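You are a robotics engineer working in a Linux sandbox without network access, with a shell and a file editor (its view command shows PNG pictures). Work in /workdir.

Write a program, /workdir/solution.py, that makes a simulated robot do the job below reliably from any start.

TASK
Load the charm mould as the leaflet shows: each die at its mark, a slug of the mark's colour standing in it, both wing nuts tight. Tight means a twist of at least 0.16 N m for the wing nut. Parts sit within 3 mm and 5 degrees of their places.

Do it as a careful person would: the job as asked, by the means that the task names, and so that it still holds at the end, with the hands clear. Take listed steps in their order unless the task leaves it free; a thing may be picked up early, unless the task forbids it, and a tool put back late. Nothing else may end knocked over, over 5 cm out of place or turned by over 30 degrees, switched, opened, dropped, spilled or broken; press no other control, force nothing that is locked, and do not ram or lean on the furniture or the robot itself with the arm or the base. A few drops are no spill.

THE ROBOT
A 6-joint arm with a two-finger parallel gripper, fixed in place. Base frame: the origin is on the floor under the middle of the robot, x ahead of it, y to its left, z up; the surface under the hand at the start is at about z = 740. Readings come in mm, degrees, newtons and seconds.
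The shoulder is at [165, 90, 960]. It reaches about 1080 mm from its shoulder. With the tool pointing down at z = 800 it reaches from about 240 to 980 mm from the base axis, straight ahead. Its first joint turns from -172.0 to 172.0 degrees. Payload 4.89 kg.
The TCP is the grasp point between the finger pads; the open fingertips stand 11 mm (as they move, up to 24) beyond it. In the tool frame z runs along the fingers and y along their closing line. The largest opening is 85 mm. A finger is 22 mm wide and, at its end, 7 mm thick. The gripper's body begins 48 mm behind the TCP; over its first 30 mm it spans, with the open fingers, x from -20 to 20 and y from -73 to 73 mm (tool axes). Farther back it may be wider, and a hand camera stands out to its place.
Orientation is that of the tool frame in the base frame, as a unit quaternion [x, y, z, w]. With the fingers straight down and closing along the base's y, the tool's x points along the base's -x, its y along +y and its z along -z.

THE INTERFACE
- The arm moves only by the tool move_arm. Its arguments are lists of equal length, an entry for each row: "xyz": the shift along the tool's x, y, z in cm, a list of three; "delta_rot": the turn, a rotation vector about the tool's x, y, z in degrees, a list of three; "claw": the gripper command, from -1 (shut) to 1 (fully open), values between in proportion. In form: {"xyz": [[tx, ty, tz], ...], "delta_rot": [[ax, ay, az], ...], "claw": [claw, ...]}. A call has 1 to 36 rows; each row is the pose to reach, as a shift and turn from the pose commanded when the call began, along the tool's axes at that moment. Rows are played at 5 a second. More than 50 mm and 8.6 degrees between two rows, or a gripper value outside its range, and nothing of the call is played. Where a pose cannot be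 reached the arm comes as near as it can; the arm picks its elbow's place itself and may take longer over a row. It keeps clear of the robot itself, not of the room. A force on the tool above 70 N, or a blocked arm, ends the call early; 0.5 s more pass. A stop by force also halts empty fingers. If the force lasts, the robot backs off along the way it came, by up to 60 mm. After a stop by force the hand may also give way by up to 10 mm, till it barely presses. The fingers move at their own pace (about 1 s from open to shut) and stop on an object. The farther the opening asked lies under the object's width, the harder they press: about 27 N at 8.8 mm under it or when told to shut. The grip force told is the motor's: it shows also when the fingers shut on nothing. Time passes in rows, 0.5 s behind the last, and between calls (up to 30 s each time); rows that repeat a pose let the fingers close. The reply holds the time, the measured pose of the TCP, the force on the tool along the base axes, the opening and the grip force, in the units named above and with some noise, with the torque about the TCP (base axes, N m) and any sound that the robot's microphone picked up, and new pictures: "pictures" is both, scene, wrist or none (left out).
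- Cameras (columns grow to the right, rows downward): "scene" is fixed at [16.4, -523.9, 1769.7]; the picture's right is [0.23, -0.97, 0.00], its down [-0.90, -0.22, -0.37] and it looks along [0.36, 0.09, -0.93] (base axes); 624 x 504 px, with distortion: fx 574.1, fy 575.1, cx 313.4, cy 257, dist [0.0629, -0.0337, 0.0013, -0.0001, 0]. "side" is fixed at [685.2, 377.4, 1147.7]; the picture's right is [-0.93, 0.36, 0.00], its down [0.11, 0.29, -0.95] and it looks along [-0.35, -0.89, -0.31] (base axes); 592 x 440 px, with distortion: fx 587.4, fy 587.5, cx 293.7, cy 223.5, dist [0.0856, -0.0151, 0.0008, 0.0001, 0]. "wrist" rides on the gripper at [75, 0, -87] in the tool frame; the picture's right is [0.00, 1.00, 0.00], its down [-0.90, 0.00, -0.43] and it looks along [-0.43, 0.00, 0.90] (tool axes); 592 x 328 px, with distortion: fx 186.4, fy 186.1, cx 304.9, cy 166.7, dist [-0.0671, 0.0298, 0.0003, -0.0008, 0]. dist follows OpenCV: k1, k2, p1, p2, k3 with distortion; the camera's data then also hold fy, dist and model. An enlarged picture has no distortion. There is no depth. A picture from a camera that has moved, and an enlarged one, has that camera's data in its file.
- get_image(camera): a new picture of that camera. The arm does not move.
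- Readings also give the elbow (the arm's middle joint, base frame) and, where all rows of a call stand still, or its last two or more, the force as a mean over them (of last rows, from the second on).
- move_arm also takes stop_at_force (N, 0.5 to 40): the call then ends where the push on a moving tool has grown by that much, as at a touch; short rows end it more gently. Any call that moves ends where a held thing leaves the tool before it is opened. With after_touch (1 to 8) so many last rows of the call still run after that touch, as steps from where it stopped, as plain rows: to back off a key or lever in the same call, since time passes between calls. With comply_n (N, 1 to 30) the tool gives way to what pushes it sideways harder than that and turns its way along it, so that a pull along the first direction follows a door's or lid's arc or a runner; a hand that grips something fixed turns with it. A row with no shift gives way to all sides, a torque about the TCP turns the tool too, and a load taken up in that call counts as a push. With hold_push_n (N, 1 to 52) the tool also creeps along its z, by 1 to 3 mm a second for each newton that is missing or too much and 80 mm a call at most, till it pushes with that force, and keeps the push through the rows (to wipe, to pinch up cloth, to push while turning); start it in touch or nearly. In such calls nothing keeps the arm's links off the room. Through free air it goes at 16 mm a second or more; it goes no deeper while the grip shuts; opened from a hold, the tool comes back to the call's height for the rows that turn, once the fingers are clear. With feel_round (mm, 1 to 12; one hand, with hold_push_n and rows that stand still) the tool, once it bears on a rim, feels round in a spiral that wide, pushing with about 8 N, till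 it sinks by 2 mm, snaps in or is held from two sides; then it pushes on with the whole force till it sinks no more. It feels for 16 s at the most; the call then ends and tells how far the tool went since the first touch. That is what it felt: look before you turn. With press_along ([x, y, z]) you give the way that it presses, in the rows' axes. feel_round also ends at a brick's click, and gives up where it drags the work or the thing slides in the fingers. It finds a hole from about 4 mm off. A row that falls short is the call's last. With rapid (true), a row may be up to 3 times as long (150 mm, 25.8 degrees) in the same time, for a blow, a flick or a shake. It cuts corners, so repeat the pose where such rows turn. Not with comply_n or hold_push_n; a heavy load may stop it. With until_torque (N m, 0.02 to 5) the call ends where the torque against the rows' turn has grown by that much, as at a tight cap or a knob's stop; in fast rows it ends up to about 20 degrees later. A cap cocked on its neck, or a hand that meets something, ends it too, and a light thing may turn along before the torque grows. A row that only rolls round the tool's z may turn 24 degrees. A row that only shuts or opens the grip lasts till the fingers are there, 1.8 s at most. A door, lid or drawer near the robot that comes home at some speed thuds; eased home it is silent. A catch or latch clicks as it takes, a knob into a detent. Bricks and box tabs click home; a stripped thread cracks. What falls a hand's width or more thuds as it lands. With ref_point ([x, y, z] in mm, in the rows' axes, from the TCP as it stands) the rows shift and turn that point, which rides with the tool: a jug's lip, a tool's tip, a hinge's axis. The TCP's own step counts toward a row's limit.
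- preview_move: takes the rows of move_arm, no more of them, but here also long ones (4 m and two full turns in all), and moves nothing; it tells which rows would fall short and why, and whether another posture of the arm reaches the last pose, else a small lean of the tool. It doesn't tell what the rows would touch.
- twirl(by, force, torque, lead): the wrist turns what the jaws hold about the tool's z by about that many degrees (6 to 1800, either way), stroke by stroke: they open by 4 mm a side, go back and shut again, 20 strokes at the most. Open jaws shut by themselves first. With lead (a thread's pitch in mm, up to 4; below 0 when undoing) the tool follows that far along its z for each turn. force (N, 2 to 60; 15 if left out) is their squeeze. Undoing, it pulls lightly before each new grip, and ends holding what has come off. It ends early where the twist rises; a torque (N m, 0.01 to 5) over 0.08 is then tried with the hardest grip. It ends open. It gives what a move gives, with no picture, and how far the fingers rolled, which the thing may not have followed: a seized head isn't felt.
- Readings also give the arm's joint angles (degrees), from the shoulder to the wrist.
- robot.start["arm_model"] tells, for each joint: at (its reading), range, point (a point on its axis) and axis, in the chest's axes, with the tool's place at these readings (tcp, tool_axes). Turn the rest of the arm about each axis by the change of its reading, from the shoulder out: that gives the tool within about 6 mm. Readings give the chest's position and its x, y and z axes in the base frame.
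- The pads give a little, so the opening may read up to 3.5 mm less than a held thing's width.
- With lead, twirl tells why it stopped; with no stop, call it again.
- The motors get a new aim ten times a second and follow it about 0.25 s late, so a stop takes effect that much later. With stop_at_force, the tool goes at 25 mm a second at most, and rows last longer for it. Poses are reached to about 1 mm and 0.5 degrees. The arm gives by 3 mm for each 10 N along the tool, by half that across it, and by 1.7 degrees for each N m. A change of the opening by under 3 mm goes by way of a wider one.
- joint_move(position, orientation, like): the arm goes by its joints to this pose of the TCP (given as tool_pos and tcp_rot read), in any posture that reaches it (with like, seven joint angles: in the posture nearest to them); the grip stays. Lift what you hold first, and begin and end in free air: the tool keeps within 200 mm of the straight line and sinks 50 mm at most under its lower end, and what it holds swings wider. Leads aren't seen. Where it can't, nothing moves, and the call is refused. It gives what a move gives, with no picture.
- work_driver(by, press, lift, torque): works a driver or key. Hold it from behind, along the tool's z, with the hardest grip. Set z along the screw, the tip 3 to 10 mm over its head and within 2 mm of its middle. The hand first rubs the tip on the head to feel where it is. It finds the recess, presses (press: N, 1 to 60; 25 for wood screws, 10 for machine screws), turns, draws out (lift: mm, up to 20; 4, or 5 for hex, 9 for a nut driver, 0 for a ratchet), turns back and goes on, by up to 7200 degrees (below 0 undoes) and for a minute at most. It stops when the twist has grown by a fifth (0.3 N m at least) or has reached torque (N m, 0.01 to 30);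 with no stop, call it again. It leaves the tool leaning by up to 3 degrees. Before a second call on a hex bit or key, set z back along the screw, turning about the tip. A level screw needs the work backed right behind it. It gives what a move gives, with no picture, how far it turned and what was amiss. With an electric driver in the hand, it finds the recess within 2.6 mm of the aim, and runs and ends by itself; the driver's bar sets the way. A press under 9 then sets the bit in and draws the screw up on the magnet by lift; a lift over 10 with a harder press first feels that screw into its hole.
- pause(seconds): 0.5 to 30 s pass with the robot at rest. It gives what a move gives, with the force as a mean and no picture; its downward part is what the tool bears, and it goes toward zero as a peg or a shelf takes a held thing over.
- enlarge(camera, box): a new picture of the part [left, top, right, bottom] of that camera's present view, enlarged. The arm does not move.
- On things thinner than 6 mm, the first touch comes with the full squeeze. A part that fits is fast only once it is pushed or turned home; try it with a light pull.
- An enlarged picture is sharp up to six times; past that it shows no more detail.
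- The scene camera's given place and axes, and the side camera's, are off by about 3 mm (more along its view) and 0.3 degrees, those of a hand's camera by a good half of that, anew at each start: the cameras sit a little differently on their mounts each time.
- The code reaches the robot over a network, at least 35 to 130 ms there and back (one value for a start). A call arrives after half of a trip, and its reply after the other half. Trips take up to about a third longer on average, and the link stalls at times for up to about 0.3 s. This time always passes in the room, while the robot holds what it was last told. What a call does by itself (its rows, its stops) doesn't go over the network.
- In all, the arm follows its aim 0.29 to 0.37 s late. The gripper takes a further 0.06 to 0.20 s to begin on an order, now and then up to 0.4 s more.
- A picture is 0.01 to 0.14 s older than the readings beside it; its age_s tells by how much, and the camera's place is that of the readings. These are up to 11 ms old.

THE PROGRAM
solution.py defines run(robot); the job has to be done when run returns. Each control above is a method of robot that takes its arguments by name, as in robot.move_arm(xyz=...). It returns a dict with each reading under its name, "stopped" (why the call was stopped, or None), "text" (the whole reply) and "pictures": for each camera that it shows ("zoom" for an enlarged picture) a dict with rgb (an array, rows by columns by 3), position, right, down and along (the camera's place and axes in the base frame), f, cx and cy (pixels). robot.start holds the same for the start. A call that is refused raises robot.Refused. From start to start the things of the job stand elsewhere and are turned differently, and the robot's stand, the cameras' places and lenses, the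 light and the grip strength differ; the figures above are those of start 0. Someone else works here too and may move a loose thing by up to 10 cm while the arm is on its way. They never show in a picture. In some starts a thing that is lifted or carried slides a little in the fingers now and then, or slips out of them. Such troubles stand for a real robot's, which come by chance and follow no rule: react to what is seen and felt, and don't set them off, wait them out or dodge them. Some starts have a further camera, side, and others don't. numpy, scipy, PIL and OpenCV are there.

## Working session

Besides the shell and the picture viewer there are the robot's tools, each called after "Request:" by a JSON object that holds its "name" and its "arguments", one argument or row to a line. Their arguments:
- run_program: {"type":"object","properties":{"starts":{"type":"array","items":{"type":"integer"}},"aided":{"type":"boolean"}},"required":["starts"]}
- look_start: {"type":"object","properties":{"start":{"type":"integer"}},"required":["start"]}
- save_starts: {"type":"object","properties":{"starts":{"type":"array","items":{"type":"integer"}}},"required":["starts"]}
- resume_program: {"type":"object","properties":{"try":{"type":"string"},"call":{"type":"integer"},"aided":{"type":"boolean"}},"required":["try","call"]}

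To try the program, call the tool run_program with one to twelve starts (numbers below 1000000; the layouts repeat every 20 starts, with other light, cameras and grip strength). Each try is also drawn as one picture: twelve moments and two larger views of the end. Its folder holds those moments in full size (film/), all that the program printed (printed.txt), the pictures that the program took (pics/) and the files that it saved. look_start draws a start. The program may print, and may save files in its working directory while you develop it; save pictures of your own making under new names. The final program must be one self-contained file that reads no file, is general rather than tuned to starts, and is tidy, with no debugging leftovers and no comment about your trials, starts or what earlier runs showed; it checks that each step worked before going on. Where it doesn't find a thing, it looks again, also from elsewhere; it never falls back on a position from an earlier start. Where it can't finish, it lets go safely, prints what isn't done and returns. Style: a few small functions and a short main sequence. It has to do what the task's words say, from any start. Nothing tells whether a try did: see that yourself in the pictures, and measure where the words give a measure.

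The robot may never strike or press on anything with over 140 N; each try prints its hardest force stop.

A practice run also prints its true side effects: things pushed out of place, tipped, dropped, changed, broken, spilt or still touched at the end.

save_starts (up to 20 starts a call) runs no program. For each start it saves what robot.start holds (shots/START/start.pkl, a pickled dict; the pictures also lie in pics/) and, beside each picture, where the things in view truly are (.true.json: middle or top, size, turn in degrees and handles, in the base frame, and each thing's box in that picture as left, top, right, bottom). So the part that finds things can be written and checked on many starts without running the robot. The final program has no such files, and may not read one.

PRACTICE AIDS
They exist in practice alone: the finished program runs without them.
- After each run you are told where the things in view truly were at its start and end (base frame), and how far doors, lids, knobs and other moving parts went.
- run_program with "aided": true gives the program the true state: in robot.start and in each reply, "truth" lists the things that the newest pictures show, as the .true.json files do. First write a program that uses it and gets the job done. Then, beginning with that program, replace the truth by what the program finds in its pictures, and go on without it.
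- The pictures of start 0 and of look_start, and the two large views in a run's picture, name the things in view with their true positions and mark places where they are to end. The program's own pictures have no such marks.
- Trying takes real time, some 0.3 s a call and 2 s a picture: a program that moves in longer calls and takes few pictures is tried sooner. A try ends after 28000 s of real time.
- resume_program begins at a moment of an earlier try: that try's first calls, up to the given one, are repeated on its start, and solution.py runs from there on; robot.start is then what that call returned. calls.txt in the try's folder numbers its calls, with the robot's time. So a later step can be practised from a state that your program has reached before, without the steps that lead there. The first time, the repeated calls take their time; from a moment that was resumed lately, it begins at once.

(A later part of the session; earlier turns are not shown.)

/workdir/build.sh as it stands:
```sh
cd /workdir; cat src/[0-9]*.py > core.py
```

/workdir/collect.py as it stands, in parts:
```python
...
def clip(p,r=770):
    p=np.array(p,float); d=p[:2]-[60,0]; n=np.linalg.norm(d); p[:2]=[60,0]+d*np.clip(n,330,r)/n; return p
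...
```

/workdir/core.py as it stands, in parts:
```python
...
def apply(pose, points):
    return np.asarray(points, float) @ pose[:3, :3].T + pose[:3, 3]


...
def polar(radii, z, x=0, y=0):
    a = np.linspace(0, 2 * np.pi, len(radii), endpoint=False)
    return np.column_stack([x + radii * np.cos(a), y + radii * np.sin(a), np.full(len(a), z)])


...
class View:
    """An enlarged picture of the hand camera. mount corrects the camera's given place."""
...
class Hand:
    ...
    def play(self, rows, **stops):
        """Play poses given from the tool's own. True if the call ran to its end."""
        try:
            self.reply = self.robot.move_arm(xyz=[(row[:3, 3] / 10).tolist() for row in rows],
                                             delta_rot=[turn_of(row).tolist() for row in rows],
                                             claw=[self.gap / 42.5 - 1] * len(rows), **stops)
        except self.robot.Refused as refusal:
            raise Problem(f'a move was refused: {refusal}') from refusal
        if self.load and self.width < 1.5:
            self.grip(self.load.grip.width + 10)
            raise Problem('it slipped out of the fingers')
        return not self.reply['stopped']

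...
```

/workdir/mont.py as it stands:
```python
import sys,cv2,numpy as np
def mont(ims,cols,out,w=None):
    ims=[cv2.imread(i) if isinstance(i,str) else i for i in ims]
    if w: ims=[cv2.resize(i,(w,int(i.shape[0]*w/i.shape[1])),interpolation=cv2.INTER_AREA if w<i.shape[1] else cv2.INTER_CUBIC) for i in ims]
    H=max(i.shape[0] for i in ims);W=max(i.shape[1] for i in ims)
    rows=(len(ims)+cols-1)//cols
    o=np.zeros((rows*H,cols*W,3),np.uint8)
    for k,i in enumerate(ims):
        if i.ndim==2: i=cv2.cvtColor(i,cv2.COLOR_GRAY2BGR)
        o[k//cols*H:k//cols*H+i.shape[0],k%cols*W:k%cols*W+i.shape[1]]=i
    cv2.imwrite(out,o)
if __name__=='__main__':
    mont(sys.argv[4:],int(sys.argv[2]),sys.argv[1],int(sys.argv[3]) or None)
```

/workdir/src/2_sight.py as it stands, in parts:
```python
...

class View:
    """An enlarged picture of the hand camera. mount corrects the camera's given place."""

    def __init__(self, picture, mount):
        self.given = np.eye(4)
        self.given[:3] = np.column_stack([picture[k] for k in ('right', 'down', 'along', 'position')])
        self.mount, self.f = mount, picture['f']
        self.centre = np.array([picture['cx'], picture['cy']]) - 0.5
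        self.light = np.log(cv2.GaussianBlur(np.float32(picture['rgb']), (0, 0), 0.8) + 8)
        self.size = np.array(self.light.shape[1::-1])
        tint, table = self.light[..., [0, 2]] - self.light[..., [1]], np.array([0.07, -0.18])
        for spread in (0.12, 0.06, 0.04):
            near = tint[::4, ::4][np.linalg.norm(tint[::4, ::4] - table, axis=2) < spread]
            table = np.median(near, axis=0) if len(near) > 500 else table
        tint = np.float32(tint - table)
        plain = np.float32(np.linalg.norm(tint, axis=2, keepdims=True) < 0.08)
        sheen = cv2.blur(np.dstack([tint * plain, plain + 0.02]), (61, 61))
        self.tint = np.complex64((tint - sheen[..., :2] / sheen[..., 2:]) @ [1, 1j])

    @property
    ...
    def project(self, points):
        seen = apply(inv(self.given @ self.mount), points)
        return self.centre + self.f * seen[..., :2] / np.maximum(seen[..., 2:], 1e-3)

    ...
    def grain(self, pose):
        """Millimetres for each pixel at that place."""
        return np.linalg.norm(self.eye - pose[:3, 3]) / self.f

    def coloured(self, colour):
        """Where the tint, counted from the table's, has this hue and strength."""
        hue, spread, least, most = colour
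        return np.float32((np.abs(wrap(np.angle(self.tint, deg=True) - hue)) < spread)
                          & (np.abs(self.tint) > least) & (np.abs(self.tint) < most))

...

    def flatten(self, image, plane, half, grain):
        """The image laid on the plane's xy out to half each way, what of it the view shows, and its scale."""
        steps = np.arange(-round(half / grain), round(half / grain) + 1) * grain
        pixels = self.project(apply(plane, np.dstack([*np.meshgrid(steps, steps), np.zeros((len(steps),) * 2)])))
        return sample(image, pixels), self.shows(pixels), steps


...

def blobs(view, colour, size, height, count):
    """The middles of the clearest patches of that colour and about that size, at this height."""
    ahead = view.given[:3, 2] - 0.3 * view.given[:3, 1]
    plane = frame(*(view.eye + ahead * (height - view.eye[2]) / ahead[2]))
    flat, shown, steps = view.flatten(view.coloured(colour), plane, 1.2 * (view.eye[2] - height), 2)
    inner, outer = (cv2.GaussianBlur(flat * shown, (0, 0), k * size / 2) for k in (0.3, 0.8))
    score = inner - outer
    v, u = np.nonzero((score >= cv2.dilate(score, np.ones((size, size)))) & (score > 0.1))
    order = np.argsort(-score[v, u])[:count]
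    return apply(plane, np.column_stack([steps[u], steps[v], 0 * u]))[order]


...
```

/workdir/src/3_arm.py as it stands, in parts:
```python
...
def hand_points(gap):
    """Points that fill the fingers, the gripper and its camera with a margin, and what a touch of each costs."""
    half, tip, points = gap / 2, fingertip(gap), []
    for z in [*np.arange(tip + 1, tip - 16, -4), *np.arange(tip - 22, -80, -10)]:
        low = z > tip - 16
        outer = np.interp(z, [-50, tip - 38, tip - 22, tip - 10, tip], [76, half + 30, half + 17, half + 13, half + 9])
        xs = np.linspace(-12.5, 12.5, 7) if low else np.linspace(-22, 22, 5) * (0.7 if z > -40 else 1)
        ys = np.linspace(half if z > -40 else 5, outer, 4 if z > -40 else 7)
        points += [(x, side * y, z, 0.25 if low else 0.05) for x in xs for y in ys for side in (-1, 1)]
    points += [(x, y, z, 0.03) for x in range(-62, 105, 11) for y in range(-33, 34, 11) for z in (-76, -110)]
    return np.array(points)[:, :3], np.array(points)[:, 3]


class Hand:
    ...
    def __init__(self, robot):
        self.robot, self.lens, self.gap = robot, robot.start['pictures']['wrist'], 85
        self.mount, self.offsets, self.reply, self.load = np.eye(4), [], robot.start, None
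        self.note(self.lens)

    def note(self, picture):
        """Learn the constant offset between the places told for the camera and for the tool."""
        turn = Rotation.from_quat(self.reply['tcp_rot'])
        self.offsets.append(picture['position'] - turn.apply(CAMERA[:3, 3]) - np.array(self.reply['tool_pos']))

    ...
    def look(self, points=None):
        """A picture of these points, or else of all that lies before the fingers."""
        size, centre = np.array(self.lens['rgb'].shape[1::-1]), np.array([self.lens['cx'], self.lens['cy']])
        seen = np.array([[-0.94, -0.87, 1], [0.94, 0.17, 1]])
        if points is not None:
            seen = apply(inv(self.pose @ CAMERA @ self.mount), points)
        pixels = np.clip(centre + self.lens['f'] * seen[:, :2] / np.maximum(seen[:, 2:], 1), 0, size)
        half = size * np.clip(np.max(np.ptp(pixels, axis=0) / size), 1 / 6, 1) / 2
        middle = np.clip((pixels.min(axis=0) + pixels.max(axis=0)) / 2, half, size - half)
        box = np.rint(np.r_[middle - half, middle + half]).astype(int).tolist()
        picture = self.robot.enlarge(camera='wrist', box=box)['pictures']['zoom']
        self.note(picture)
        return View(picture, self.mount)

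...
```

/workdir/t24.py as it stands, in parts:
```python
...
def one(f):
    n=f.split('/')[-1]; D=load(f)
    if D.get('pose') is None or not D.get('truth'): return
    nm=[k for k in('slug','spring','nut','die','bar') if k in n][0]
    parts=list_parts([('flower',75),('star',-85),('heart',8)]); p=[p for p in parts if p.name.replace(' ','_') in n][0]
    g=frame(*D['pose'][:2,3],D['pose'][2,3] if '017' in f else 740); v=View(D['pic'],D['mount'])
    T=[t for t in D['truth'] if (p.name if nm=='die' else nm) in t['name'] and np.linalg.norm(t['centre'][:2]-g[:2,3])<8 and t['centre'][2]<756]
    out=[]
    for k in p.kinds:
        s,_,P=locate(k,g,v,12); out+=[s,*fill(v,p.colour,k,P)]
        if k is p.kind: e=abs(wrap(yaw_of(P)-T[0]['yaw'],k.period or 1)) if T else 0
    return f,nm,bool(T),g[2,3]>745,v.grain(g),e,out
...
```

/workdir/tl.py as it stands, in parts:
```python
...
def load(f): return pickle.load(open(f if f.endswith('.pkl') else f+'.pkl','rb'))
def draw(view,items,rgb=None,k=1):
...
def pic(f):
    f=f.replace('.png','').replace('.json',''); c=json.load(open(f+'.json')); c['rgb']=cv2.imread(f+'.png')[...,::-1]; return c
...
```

```bash
cd /workdir && ls runs/01[3-7]_start*/k*close*.pkl | xargs -n1 basename | sed 's/k[0-9]*_//' | sort | uniq -c
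```

```text
     44 close_flower_die.pkl
     40 close_heart_die.pkl
     12 close_left_spring.pkl
     29 close_left_wing_nut.pkl
     32 close_press_bar.pkl
     23 close_right_spring.pkl
     45 close_right_wing_nut.pkl
     47 close_slug_for_the_flower.pkl
     39 close_slug_for_the_heart.pkl
     57 close_slug_for_the_star.pkl
     32 close_spring_1.pkl
     18 close_spring_2.pkl
     40 close_star_die.pkl
     31 close_wing_nut_1.pkl
     27 close_wing_nut_2.pkl
```

```bash
cd /workdir && sed -i "s/p=\[p for p in parts if p.name.replace(' ','_') in n\]\[0\]/p=[p for p in parts if p.name.replace(' ','_') in n or (nm in('spring','nut') and nm in p.name)][0]/" t24.py; time OMP_NUM_THREADS=1 python3 t24.py
```

```text
('bar', False, False) 2 [0.42 0.43 0.43] [0.22 0.23 0.23] [0.18 0.18 0.18] [0.91 0.91 0.91] [0. 0. 0.]
('bar', True, False) 30 [0.57 0.6  0.76 0.85 0.85] [0.85 0.87 0.95 0.98 0.99] [0. 0. 0. 0. 0.] [0.   0.   0.   0.   0.02] [0.01 0.03 0.26 0.64 0.81]
('die', False, False) 3 [0.06 0.08 0.08] [0.01 0.04 0.05] [0.14 0.15 0.15] [0.23 0.36 0.37] [0. 0. 0.]
('die', True, False) 121 [0.7  0.73 0.87 0.91 0.92] [0.27 0.42 0.95 0.98 0.99] [0.   0.   0.   0.01 0.04] [0.   0.   0.   0.19 1.  ] [0.01 0.03 0.25 0.57 0.91]
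('nut', False, False) 28 [0.29 0.43 0.51] [0.39 0.96 0.98] [0.36 0.57 0.59] [0.43 0.8  0.82] [0.45 0.53 0.55] [0.3  0.95 0.96] [0.3  0.66 0.73] [0.53 0.89 0.94] [0. 0. 0.]
('nut', False, True) 22 [0.36 0.5  0.69] [0.65 0.91 0.91] [0.33 0.81 0.88] [0.63 0.99 0.99] [0.47 0.59 0.6 ] [0.49 0.94 0.98] [0.55 0.75 0.76] [0.8  0.98 0.98] [0. 0. 0.]
('nut', True, False) 82 [0.48 0.54 0.69 0.84 0.88] [0.43 0.49 0.62 0.83 0.86] [0.   0.   0.   0.13 1.  ] [0.   0.   0.   0.11 1.  ] [0.24 0.26 0.36 0.48 0.52] [0.05 0.1  0.36 0.45 0.86] [0.   0.02 0.11 0.31 0.95] [0.   0.02 0.1  0.3  1.  ] [ 0.01  0.03  0.33 13.99 17.82]
('slug', False, False) 10 [0.37 0.44 0.47] [0.17 0.83 0.84] [0.02 0.2  0.21] [0.28 0.73 0.98] [0.45 0.61 0.67] [0.03 0.76 0.77] [0.06 0.22 0.23] [0.23 0.7  0.97] [0. 0. 0.]
('slug', False, True) 25 [0.55 0.88 0.89] [0.03 0.87 0.91] [0.64 0.83 0.89] [1. 1. 1.] [0.59 0.69 0.7 ] [0.67 0.89 0.93] [0.25 0.49 0.74] [0.96 0.99 1.  ] [0. 0. 0.]
('slug', True, False) 108 [0.67 0.72 0.85 0.9  0.91] [0.56 0.92 0.96 0.98 0.99] [0. 0. 0. 0. 0.] [0.   0.   0.   0.04 1.  ] [0.24 0.3  0.5  0.62 0.64] [0.38 0.58 0.81 0.95 0.98] [0.   0.   0.   0.02 0.06] [0.   0.   0.   0.06 1.  ] [0. 0. 0. 0. 0.]
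('spring', False, False) 4 [0.31 0.39 0.4 ] [0.85 0.86 0.86] [0.48 0.52 0.52] [0.68 0.74 0.74] [0.4  0.43 0.43] [0.9  0.91 0.91] [0.36 0.38 0.38] [0.72 0.75 0.75] [0. 0. 0.]
('spring', False, True) 7 [0.38 0.42 0.43] [0.46 0.75 0.79] [0.1 0.3 0.3] [0.85 0.92 0.94] [0.44 0.65 0.65] [0.63 0.74 0.75] [0.18 0.19 0.19] [0.86 0.89 0.9 ] [0. 0. 0.]
('spring', True, False) 74 [0.62 0.77 0.9  0.93 0.94] [0.81 0.9  0.97 0.99 0.99] [0.   0.   0.   0.   0.01] [0.   0.   0.   0.23 1.  ] [0.24 0.31 0.45 0.55 0.59] [0.49 0.63 0.86 0.93 0.96] [0.   0.   0.   0.12 0.13] [0.   0.   0.   0.24 1.  ] [0. 0. 0. 0. 0.]
real	1m52.125s
user	3m8.896s
sys	0m4.367s
```

```bash
cd /workdir && cat > t25.py <<'EOF'
from tl import *
R=pickle.load(open('t24.pk','rb')); ims=[]
for f,nm,T,up,gr,e,o in R:
    if T and (o[3]>0.5 or (nm=='nut' and (e>3 or o[0]<0.53)) or o[1]<0.4):
        print(f[5:],round(gr,2),round(e,1),np.array(o)); D=load(f); v=View(D['pic'],D['mount']); im=draw(v,[]); cv2.putText(im,f[5:],(4,14),0,.5,(255,255,255)); ims.append(im)
mont(ims,5,'v/a.png',380)
EOF
python3 t25.py
```

```text
015_start40/k0065_close_star_die.pkl 0.36 0.4 [0.83 0.38 0.   0.  ]
015_start40/k0525_close_wing_nut_2.pkl 0.43 4.7 [0.6  0.67 0.   0.   0.3  0.29 0.1  0.1 ]
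015_start40/k0529_close_wing_nut_2.pkl 0.16 12.3 [0.62 0.51 0.03 0.03 0.4  0.36 0.1  0.1 ]
015_start41/k0521_close_wing_nut_1.pkl 0.44 4.5 [0.66 0.65 0.   0.   0.31 0.29 0.09 0.09]
015_start41/k0524_close_wing_nut_1.pkl 0.16 14.0 [0.61 0.49 0.04 0.04 0.45 0.37 0.09 0.09]
015_start41/k0639_close_wing_nut_2.pkl 0.42 3.9 [0.6  0.66 0.   0.   0.29 0.28 0.08 0.08]
015_start41/k0642_close_wing_nut_2.pkl 0.16 13.3 [0.62 0.51 0.02 0.02 0.42 0.36 0.09 0.09]
015_start48/k0418_close_wing_nut_2.pkl 0.41 3.1 [0.51 0.55 0.   0.   0.31 0.45 0.06 0.06]
015_start56/k0062_close_star_die.pkl 0.36 0.0 [0.79 0.29 0.   0.  ]
015_start56/k0380_close_wing_nut_1.pkl 0.19 11.4 [0.69 0.61 0.02 0.03 0.4  0.15 0.18 0.18]
015_start56/k0396_close_wing_nut_1.pkl 0.37 15.9 [0.48 0.6  0.08 0.07 0.31 0.32 0.12 0.11]
015_start56/k0400_close_wing_nut_1.pkl 0.16 12.3 [0.6  0.51 0.02 0.02 0.47 0.44 0.03 0.03]
015_start56/k0489_close_wing_nut_2.pkl 0.43 3.8 [0.61 0.65 0.   0.   0.3  0.28 0.1  0.09]
015_start56/k0492_close_wing_nut_2.pkl 0.16 13.8 [0.64 0.49 0.02 0.02 0.42 0.36 0.09 0.09]
015_start59/k0037_close_flower_die.pkl 0.35 0.1 [0.81 0.75 0.   1.  ]
015_start59/k0119_close_star_die.pkl 0.35 0.6 [0.76 0.27 0.   1.  ]
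015_start59/k0147_close_heart_die.pkl 0.39 0.4 [0.85 0.88 0.   1.  ]
015_start59/k0203_close_slug_for_the_star.pkl 0.38 0.0 [0.85 0.87 0.   1.   0.36 0.71 0.   1.  ]
015_start59/k0316_close_spring_1.pkl 0.37 0.0 [0.91 0.99 0.   1.   0.24 0.75 0.01 1.  ]
015_start59/k0347_close_spring_2.pkl 0.43 0.0 [0.79 0.97 0.01 1.   0.36 0.88 0.01 1.  ]
015_start59/k0512_close_wing_nut_2.pkl 0.42 4.7 [0.63 0.72 1.   1.   0.29 0.86 0.95 1.  ]
016_start48/k0129_close_star_die.pkl 0.38 0.3 [0.71 0.34 0.   0.02]
016_start48/k0187_close_wing_nut_1.pkl 0.41 2.0 [0.51 0.57 0.   0.   0.29 0.44 0.06 0.06]
016_start48/k0191_close_wing_nut_1.pkl 0.19 11.8 [0.6  0.68 0.03 0.02 0.4  0.13 0.26 0.24]
017_start60/k0065_close_star_die.pkl 0.35 0.5 [0.85 0.34 0.   0.  ]
017_start60/k0433_close_right_wing_nut.pkl 0.42 4.8 [0.62 0.65 0.   0.   0.28 0.29 0.1  0.1 ]
017_start60/k0437_close_right_wing_nut.pkl 0.19 12.2 [0.68 0.61 0.03 0.02 0.24 0.25 0.12 0.11]
017_start61/k0317_close_left_wing_nut.pkl 0.51 0.1 [0.52 0.56 0.14 0.44 0.42 0.43 0.16 0.37]
017_start61/k0486_close_right_wing_nut.pkl 0.19 11.1 [0.65 0.61 0.02 0.02 0.37 0.15 0.17 0.16]
017_start68/k0446_close_right_wing_nut.pkl 0.19 11.5 [0.6  0.7  0.03 0.03 0.31 0.08 0.31 0.29]
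017_start72/k0437_close_left_wing_nut.pkl 0.19 17.8 [0.6  0.59 0.13 0.11 0.35 0.43 0.22 0.21]
017_start72/k0581_close_right_wing_nut.pkl 0.36 7.5 [0.6  0.66 0.01 0.01 0.34 0.41 0.11 0.1 ]
017_start72/k0585_close_right_wing_nut.pkl 0.19 14.9 [0.57 0.66 0.14 0.12 0.42 0.45 0.31 0.29]
017_start76/k0066_close_star_die.pkl 0.35 0.2 [0.77 0.27 0.   0.  ]
017_start76/k0327_close_left_wing_nut.pkl 0.19 17.5 [0.65 0.62 0.18 0.19 0.41 0.41 0.24 0.23]
017_start76/k0452_close_right_wing_nut.pkl 0.36 13.8 [0.56 0.65 0.07 0.07 0.3  0.34 0.12 0.11]
017_start76/k0455_close_right_wing_nut.pkl 0.19 12.2 [0.67 0.67 0.05 0.05 0.49 0.42 0.3  0.29]
```

View /workdir/v/a.png

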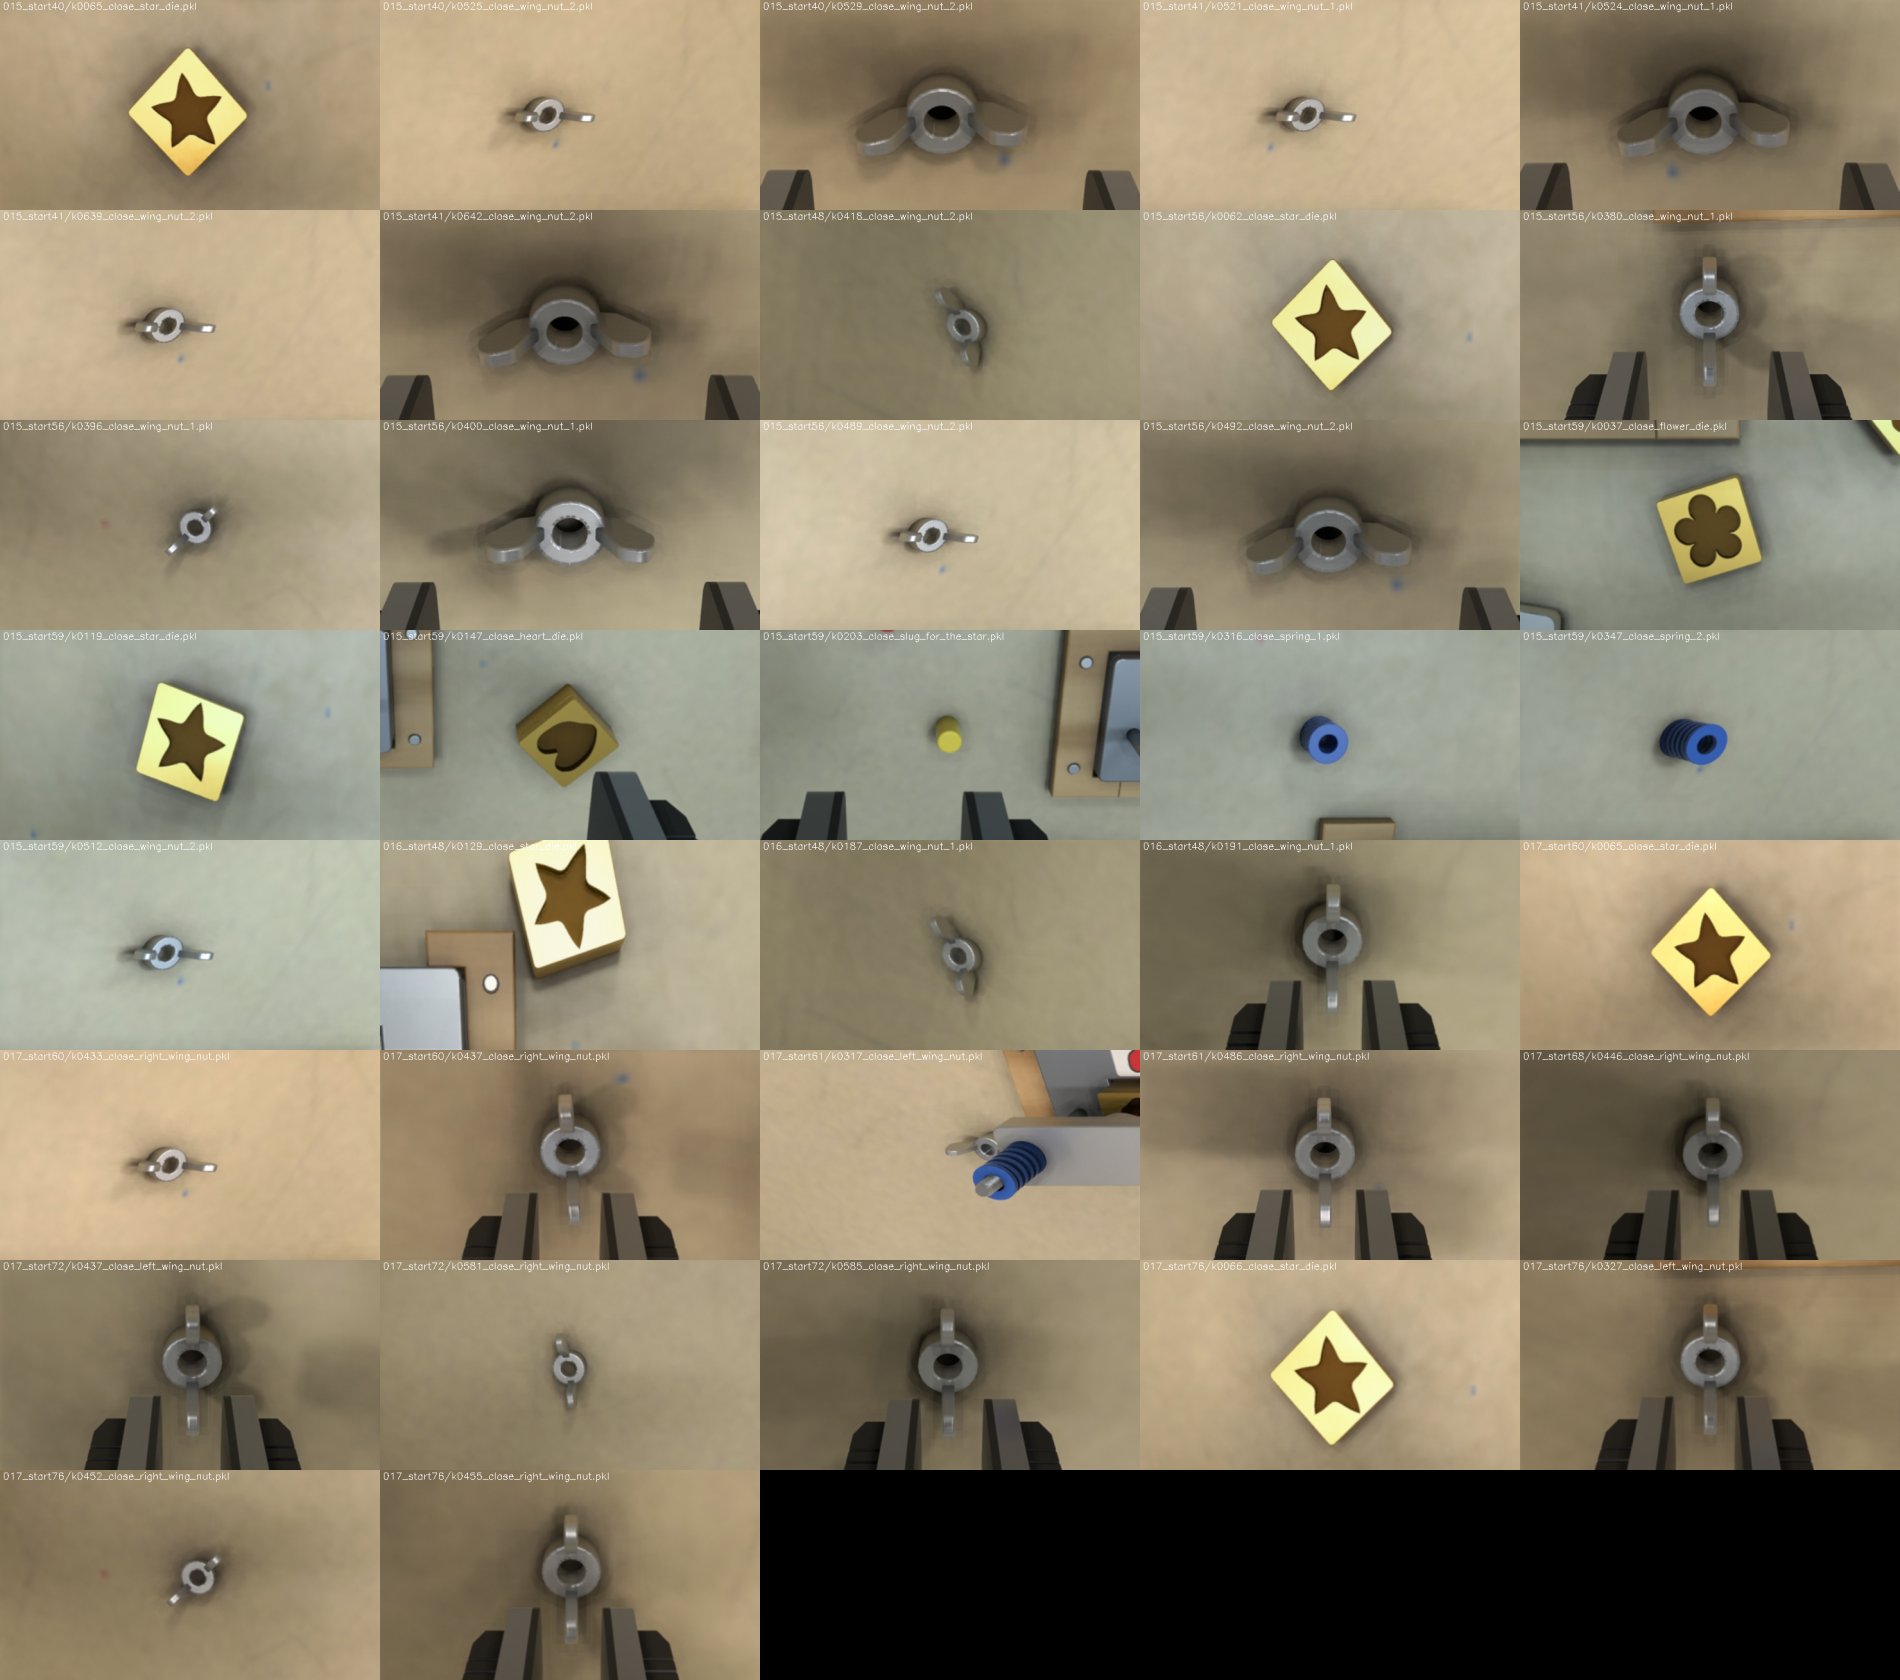

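```bash
cd /workdir && awk '/^\[34[0-9]\]/{p=1} /^\[42[0-9]\]/{p=0} p' runs/017_start72/log.txt | sed 's/move_arm/mv/; s/  */ /g; s/j6 [-0-9.]* //; s/T\[[^]]*\]//; s/press_along[^}]*//' | cut -c1-150 | sed -n '1,45p;78,100p'; echo; grep -h ' inspect ' runs/017_start*/log.txt | awk '{n=$3" "$4; for(i=3;i<=NF;i++) if($i=="True"||$i=="False"){k=($4=="die"?"die":$3=="slug"?"slug":$4)" "$i; v=$(i+1); if(!(k in mn)||v<mn[k])mn[k]=v; if(v>mx[k])mx[k]=v; c[k]++}} END{for(k in c) print k,c[k],mn[k],mx[k]}' | sort
```

```text
[340] take None cpu 1.8
 [341] mv 3 {} t538.9 [698.3, -60.2, 790.8] F[-0.4, 0.0, -0.4]  g19.3 
 [342] mv 4 {} t540.5 [698.9, -59.3, 925.8] F[0.3, 0.0, 0.7]  g19.3 
 [343] mv 11 {} t543.5 [559.9, -54.6, 923.9] F[1.0, -0.2, -1.0]  g19.3 
 [344] mv 3 {'stop_at_force': 8} t545.6 [558.1, -54.5, 891.1] F[-0.2, -0.1, -0.4]  g19.3 
[345] measure SPRING change [-0.1 0.1 0.7 0. ] 0.81 truth die spring d=[ 0.36 -0.28 -0.1 ] yaw -0.4 tilt 0 est 0.4
 [346] mv 1 {'stop_at_force': 8} t547.1 [559.2, -55.9, 880.2] F[0.1, -0.1, 0.1]  g19.3 
 [347] mv 1 {} t548.0 [559.8, -54.4, 880.3] F[0.6, 0.0, -0.3]  g19.3 
 [348] mv 1 {} t549.0 [559.7, -54.4, 881.1] F[0.1, 0.6, -0.7]  g19.3 
 [349] mv 13 {'stop_at_force': 6} t551.9 [560.2, -53.9, 854.8] F[-0.2, -0.4, 0.5]  g19.3 stopped in row 11: the force on the tool changed by as much a
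 [350] mv 2 {'hold_push_n': 4, '} t553.0 [560.1, -53.9, 854.8] F[-0.42, 0.22, 4.0]  g19.3 
[351] measure SPRING change [-0. -0. -0. -0.] 0.81 truth die spring d=[ 0.26 0.28 -0.37] yaw 0.1 tilt 0 est 0.2
 [352] pause 0 {'seconds': 0.5} t554.4 [560.2, -53.9, 854.8] F[-0.72, 0.47, 5.11]  g19.3 
 [353] mv 1 {} t555.3 [560.2, -54.0, 854.8] F[0.0, 0.6, 2.4]  g19.3 
 [354] mv 4 {'stop_at_force': 6} t556.5 [560.4, -54.0, 854.8] F[0.9, -0.5, 0.5]  g19.3 stopped in row 3: the force on the tool changed by as much as w
 [355] mv 2 {'hold_push_n': 4, '} t557.6 [561.1, -54.0, 854.5] F[-1.96, -2.55, 2.97]  g19.3 
[356] measure SPRING change [ 0.2 -0. -0.8 0. ] 0.82 truth die spring d=[0.17 0.34 0.14] yaw 0.1 tilt 0 est 0.2
 [357] pause 0 {'seconds': 0.5} t559.0 [561.2, -53.9, 854.6] F[-1.46, -2.37, 3.3]  g18.9 
 [358] mv 1 {} t559.9 [561.1, -53.8, 854.6] F[-0.5, 1.0, 0.3]  g18.9 
 [359] mv 4 {'stop_at_force': 6} t561.0 [561.1, -53.9, 854.6] F[-0.2, -0.5, 0.3]  g18.9 stopped in row 3: the force on the tool changed by as much as 
 [360] mv 2 {'hold_push_n': 4, '} t562.2 [561.1, -53.9, 854.5] F[-0.25, 0.3, 3.33]  g18.9 
[361] measure SPRING change [-0.1 -0. 0.1 0. ] 0.8 truth die spring d=[0.2 0.32 0. ] yaw 0.1 tilt 0 est 0.3
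 [362] pause 0 {'seconds': 0.5} t563.5 [561.2, -53.9, 854.5] F[-0.78, 0.27, 5.11]  g18.9 
 [363] mv 1 {} t564.5 [561.2, -53.9, 854.5] F[-0.6, 0.4, 2.3]  g18.9 
 [364] mv 4 {'stop_at_force': 6} t565.7 [561.2, -54.0, 854.5] F[-0.5, -1.0, 2.2]  g18.9 stopped in row 3: the force on the tool changed by as much as 
 [365] mv 2 {'hold_push_n': 4, '} t566.8 [561.2, -53.9, 854.5] F[-0.41, 0.08, 2.3]  g18.9 
[366] measure SPRING change [-0. -0. -0.1 -0. ] 0.8 truth die spring d=[0.28 0.31 0.07] yaw 0.1 tilt 0 est 0.3
 [367] pause 0 {'seconds': 0.5} t568.2 [561.2, -53.9, 854.5] F[-0.02, 0.22, 2.66]  g18.9 
 [368] mv 1 {} t569.1 [561.2, -53.9, 854.5] F[-0.9, 0.1, 2.6]  g18.9 
 [369] mv 4 {'stop_at_force': 6} t570.3 [561.1, -54.0, 854.1] F[0.2, 0.6, -0.2]  g18.9 stopped in row 3: the force on the tool changed by as much as w
 [370] mv 2 {'hold_push_n': 4, '} t571.5 [561.1, -53.8, 851.4] F[-0.01, -0.2, -0.41]  g18.9 
[371] measure SPRING change [-0. 0. -0.4 -0. ] 0.78 truth die spring d=[0.16 0.41 0.4 ] yaw 0.1 tilt 0 est 0.2
 [372] pause 0 {'seconds': 0.5} t572.9 [561.1, -53.8, 851.4] F[-0.01, 0.14, -0.28]  g18.9 
 [373] mv 1 {} t573.8 [561.1, -53.9, 853.0] F[0.7, -0.3, 0.3]  g18.9 
[373] insert right spring False cpu 1.4
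 [374] mv 3 {} t575.1 [561.6, -54.0, 872.8] F[-0.4, -0.4, -0.8]  g18.9 
 [375] mv 2 {} t576.3 [561.7, -53.8, 924.8] F[0.4, 0.5, -0.3]  g18.7 
 [376] mv 2 {} t577.5 [559.3, -54.3, 924.5] F[0.3, -0.5, 0.0]  g18.7 
 [377] mv 3 {'stop_at_force': 8} t579.5 [558.6, -55.0, 891.9] F[0.1, 0.4, -0.6]  g18.7 
[378] measure SPRING change [ 0. 0.1 0.3 -0. ] 0.78 truth die spring d=[-0.32 0.3 0.56] yaw -0.4 tilt 1 est 0.2
 [379] mv 1 {'stop_at_force': 8} t581.1 [560.1, -55.2, 879.5] F[-0.2, 0.0, -0.2]  g18.7 
 [380] mv 1 {} t582.2 [559.6, -54.2, 879.3] F[-0.3, -0.8, -0.9]  g18.7 
 [381] mv 13 {'stop_at_force': 6} t585.1 [559.4, -54.6, 854.8] F[0.6, -0.2, 0.1]  g18.7 stopped in row 11: the force on the tool changed by as much as
 [382] mv 2 {'hold_push_n': 4, '} t586.2 [559.4, -54.6, 854.7] F[-0.58, -0.06, 3.37]  g18.7 
[383] measure SPRING change [ 0. -0. -0.1 -0. ] 0.76 truth die spring d=[-0.52 0.65 0.5 ] yaw -0.4 tilt 1 est 0.1
 [415] mv 1 {} t618.1 [559.7, -54.4, 878.9] F[-0.1, -0.1, -0.7]  g18.7 
 [416] mv 13 {'stop_at_force': 6} t620.8 [559.7, -53.7, 854.6] F[1.0, -0.8, 1.0]  g18.7 stopped in row 10: the force on the tool changed by as much as
 [417] mv 2 {'hold_push_n': 4, '} t621.9 [559.8, -54.0, 852.4] F[0.17, -0.23, 0.84]  g18.7 
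[418] measure SPRING change [ 0.2 -0.3 0.1 -0. ] 0.76 truth die spring d=[-0.46 0.47 0.37] yaw -0.2 tilt 1 est 0.2
 [419] pause 0 {'seconds': 0.5} t623.2 [559.8, -54.0, 852.6] F[0.6, -0.27, -0.43]  g18.7 
 [420] mv 1 {} t624.1 [559.9, -53.9, 853.4] F[0.5, -0.2, -0.3]  g18.7 
 [421] mv 4 {'stop_at_force': 6} t625.7 [560.2, -53.8, 841.9] F[0.2, 0.5, -0.2]  g18.7 
 [422] mv 2 {'hold_push_n': 4, '} t626.8 [560.2, -53.5, 840.7] F[0.22, -0.17, 1.36]  g18.7 

bar False 1 0.34 0.34
bar True 6 0.69 0.74
die False 3 0.22 0.24
die True 18 0.77 0.87
slug False 11 0.19 0.39
slug True 43 0.5 0.78
spring False 1 0.2 0.2
spring True 12 0.56 0.76
```

```bash
cd /workdir && cp -r src src_v2 && python3 - <<'EOF'
import re
def sub(f,a,b,n=1):
    s=open(f).read(); assert s.count(a)>=1,(f,a); open(f,'w').write(s.replace(a,b) if n==0 else s.replace(a,b,n))
f='src/2_sight.py'
sub(f,'''class View:
    """An enlarged picture of the hand camera. mount corrects the camera's given place."""

    def __init__(self, picture, mount):
''','''def light_and_tint(picture):
    """The picture in logarithms, and its red and blue against its green as a complex number."""
    light = np.log(cv2.GaussianBlur(np.float32(picture['rgb']), (0, 0), 0.8) + 8)
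    return light, (light[..., [0, 2]] - light[..., [1]]) @ [1, 1j]


def usual_tint(tint, guess):
    """The most frequent tint near the guess."""
    for spread in (0.12, 0.06, 0.04):
        near = tint[np.abs(tint - guess) < spread]
        guess = np.median(near.real) + 1j * np.median(near.imag) if len(near) > tint.size / 25 else guess
    return guess


class View:
    """An enlarged picture of the hand camera. mount corrects the camera's given place; table is the table's tint."""

    def __init__(self, picture, mount, table):
''')
sub(f,'''        self.light = np.log(cv2.GaussianBlur(np.float32(picture['rgb']), (0, 0), 0.8) + 8)
        self.size = np.array(self.light.shape[1::-1])
        tint, table = self.light[..., [0, 2]] - self.light[..., [1]], np.array([0.07, -0.18])
        for spread in (0.12, 0.06, 0.04):
            near = tint[::4, ::4][np.linalg.norm(tint[::4, ::4] - table, axis=2) < spread]
            table = np.median(near, axis=0) if len(near) > 500 else table
        tint = np.float32(tint - table)
        plain = np.float32(np.linalg.norm(tint, axis=2, keepdims=True) < 0.08)
        sheen = cv2.blur(np.dstack([tint * plain, plain + 0.02]), (61, 61))
        self.tint = np.complex64((tint - sheen[..., :2] / sheen[..., 2:]) @ [1, 1j])
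''','''        self.light, tint = light_and_tint(picture)
        self.size = np.array(tint.shape[::-1])
        tint -= usual_tint(tint[::4, ::4], table)
        plain = np.abs(tint) < 0.08
        sheen = cv2.blur(np.dstack([tint.real * plain, tint.imag * plain, plain + 0.02]), (61, 61))
        self.tint = np.complex64(tint - sheen[..., :2] @ [1, 1j] / sheen[..., 2])
''')
sub(f,'''    def flatten(self''','''    def covered(self, solids, margin=0):
        """Where the picture shows these convex solids, with so many pixels around them."""
        mask = np.zeros(self.tint.shape, np.uint8)
        for solid in solids:
            cv2.fillConvexPoly(mask, cv2.convexHull(np.int32(np.rint(np.clip(self.project(solid), -9999, 9999)))), 1)
        return cv2.dilate(mask, np.ones((2 * round(margin) + 1,) * 2)) > 0

    def flatten(self''')
sub(f,'''def blobs(''','''def contrast(view, colour, kind, pose):
    """How much more of that colour there is within the thing's outline than around it, from -1 to 1."""
    inside, near, far = (view.covered([apply(pose, solid) for solid in kind.solids], mm / view.grain(pose))
                         for mm in (0, 1.5, 5))
    return sum(sign * np.sum(view.coloured(colour)[mask]) / (np.sum(mask) + 1)
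               for sign, mask in [(1, inside), (-1, far & ~near)])


def blobs(''')
f='src/3_arm.py'
sub(f,'''        self.note(self.lens)
''','''        tint = light_and_tint(self.lens)[1][:200, 150:-150]
        self.table = usual_tint(tint, np.median(tint.real) + 1j * np.median(tint.imag))
        self.note(self.lens)
''')
sub(f,'View(picture, self.mount)','View(picture, self.mount, self.table)')
sub(f,'''    return np.array(points)[:, :3]''','''    points += [(*point, 0.01) for z in range(-130, -250, -20) for point in polar(np.full(12, 52), z)]
    return np.array(points)[:, :3]''')
EOF
sh build.sh; cat > t26.py <<'EOF'
from tl import *
for d in sorted(glob.glob('runs/01[157]_start*')+glob.glob('shots/*')):
    P=pic(glob.glob(d+'/pics/*wrist*.png')[0]); t=light_and_tint(P)[1][:200,150:-150]; g=usual_tint(t,np.median(t.real)+1j*np.median(t.imag))
    Z=[usual_tint(light_and_tint(pic(f))[1][::4,::4],g)-g for f in sorted(glob.glob(d+'/pics/*zoom*.png'))[::6]]
    print(d[-12:],np.round(g,2),round(float(np.mean(np.abs(t-g)<0.06)),2),np.round(np.percentile(np.abs(Z),[50,90,100]),2) if Z else '',end=' | ')
EOF
python3 t26.py
```

```text
/011_start21 (0.07-0.17j) 0.87 [0.01 0.02 0.03] | /011_start22 (0.1-0.2j) 0.83 [0.01 0.02 0.02] | /011_start25 (0.08-0.21j) 0.79 [0.01 0.01 0.01] | /011_start26 (0.09-0.19j) 0.77 [0.02 0.02 0.03] | /011_start27 (0.05-0.19j) 0.81 [0.   0.01 0.01] | /011_start29 (0.07-0.19j) 0.84 [0.01 0.01 0.02] | /011_start32 (0.08-0.2j) 0.78 [0.01 0.01 0.02] | /011_start34 (0.07-0.22j) 0.87 [0.01 0.01 0.01] | /011_start36 (0.07-0.2j) 0.81 [0.01 0.02 0.02] | /011_start37 (0.08-0.22j) 0.82 [0.01 0.02 0.02] | /015_start40 (0.11-0.23j) 0.75 [0.02 0.03 0.04] | /015_start41 (0.1-0.19j) 0.67 [0.02 0.03 0.05] | /015_start48 (0.05-0.17j) 0.85 [0.02 0.03 0.05] | /015_start56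 (0.06-0.15j) 0.73 [0.02 0.04 0.08] | /015_start57 (0.08-0.22j) 0.93 [0.01 0.02 0.02] | /015_start59 (-0.03-0.1j) 0.53 [0.01 0.02 0.02] | /017_start60 (0.12-0.21j) 0.74 [0.02 0.04 0.05] | /017_start61 (0.09-0.17j) 0.64 [0.02 0.03 0.06] | /017_start65 (0.09-0.2j) 0.69 [0.03 0.05 0.07] | /017_start68 (0.08-0.19j) 0.79 [0.02 0.03 0.05] | /017_start72 (0.09-0.2j) 0.85 [0.01 0.03 0.08] | /017_start74 (0.04-0.15j) 0.61 [0.02 0.03 0.03] | /017_start76 (0.1-0.2j) 0.69 [0.04 0.05 0.05] | /017_start79 (0.08-0.21j) 0.75 [0.03 0.04 0.04] | shots/0 (0.03-0.16j) 0.76  | shots/1 (0.1-0.18j) 0.53  | shots/10 (0.03-0.15j) 0.89  | shots/11 (-0.01-0.1j) 0.68  | shots/12 (0.09-0.21j) 0.8  | shots/13 (0.08-0.22j) 0.84  | shots/14 (0.03-0.13j) 0.58  | shots/15 (0.06-0.18j) 0.62  | shots/16 (0.1-0.21j) 0.62  | shots/17 (0.08-0.18j) 0.85  | shots/18 (0.11-0.19j) 0.67  | shots/19 (0.09-0.19j) 0.8  | shots/2 (0.16-0.23j) 0.71  | shots/3 (0.05-0.17j) 0.87  | shots/4 (0.07-0.2j) 0.9  | shots/5 (0.07-0.19j) 0.87  | shots/6 (0.04-0.16j) 0.95  | shots/7 (0.12-0.2j) 0.82  | shots/8 (0.07-0.16j) 0.76  | shots/9 (0.04-0.16j) 0.8  | 
```

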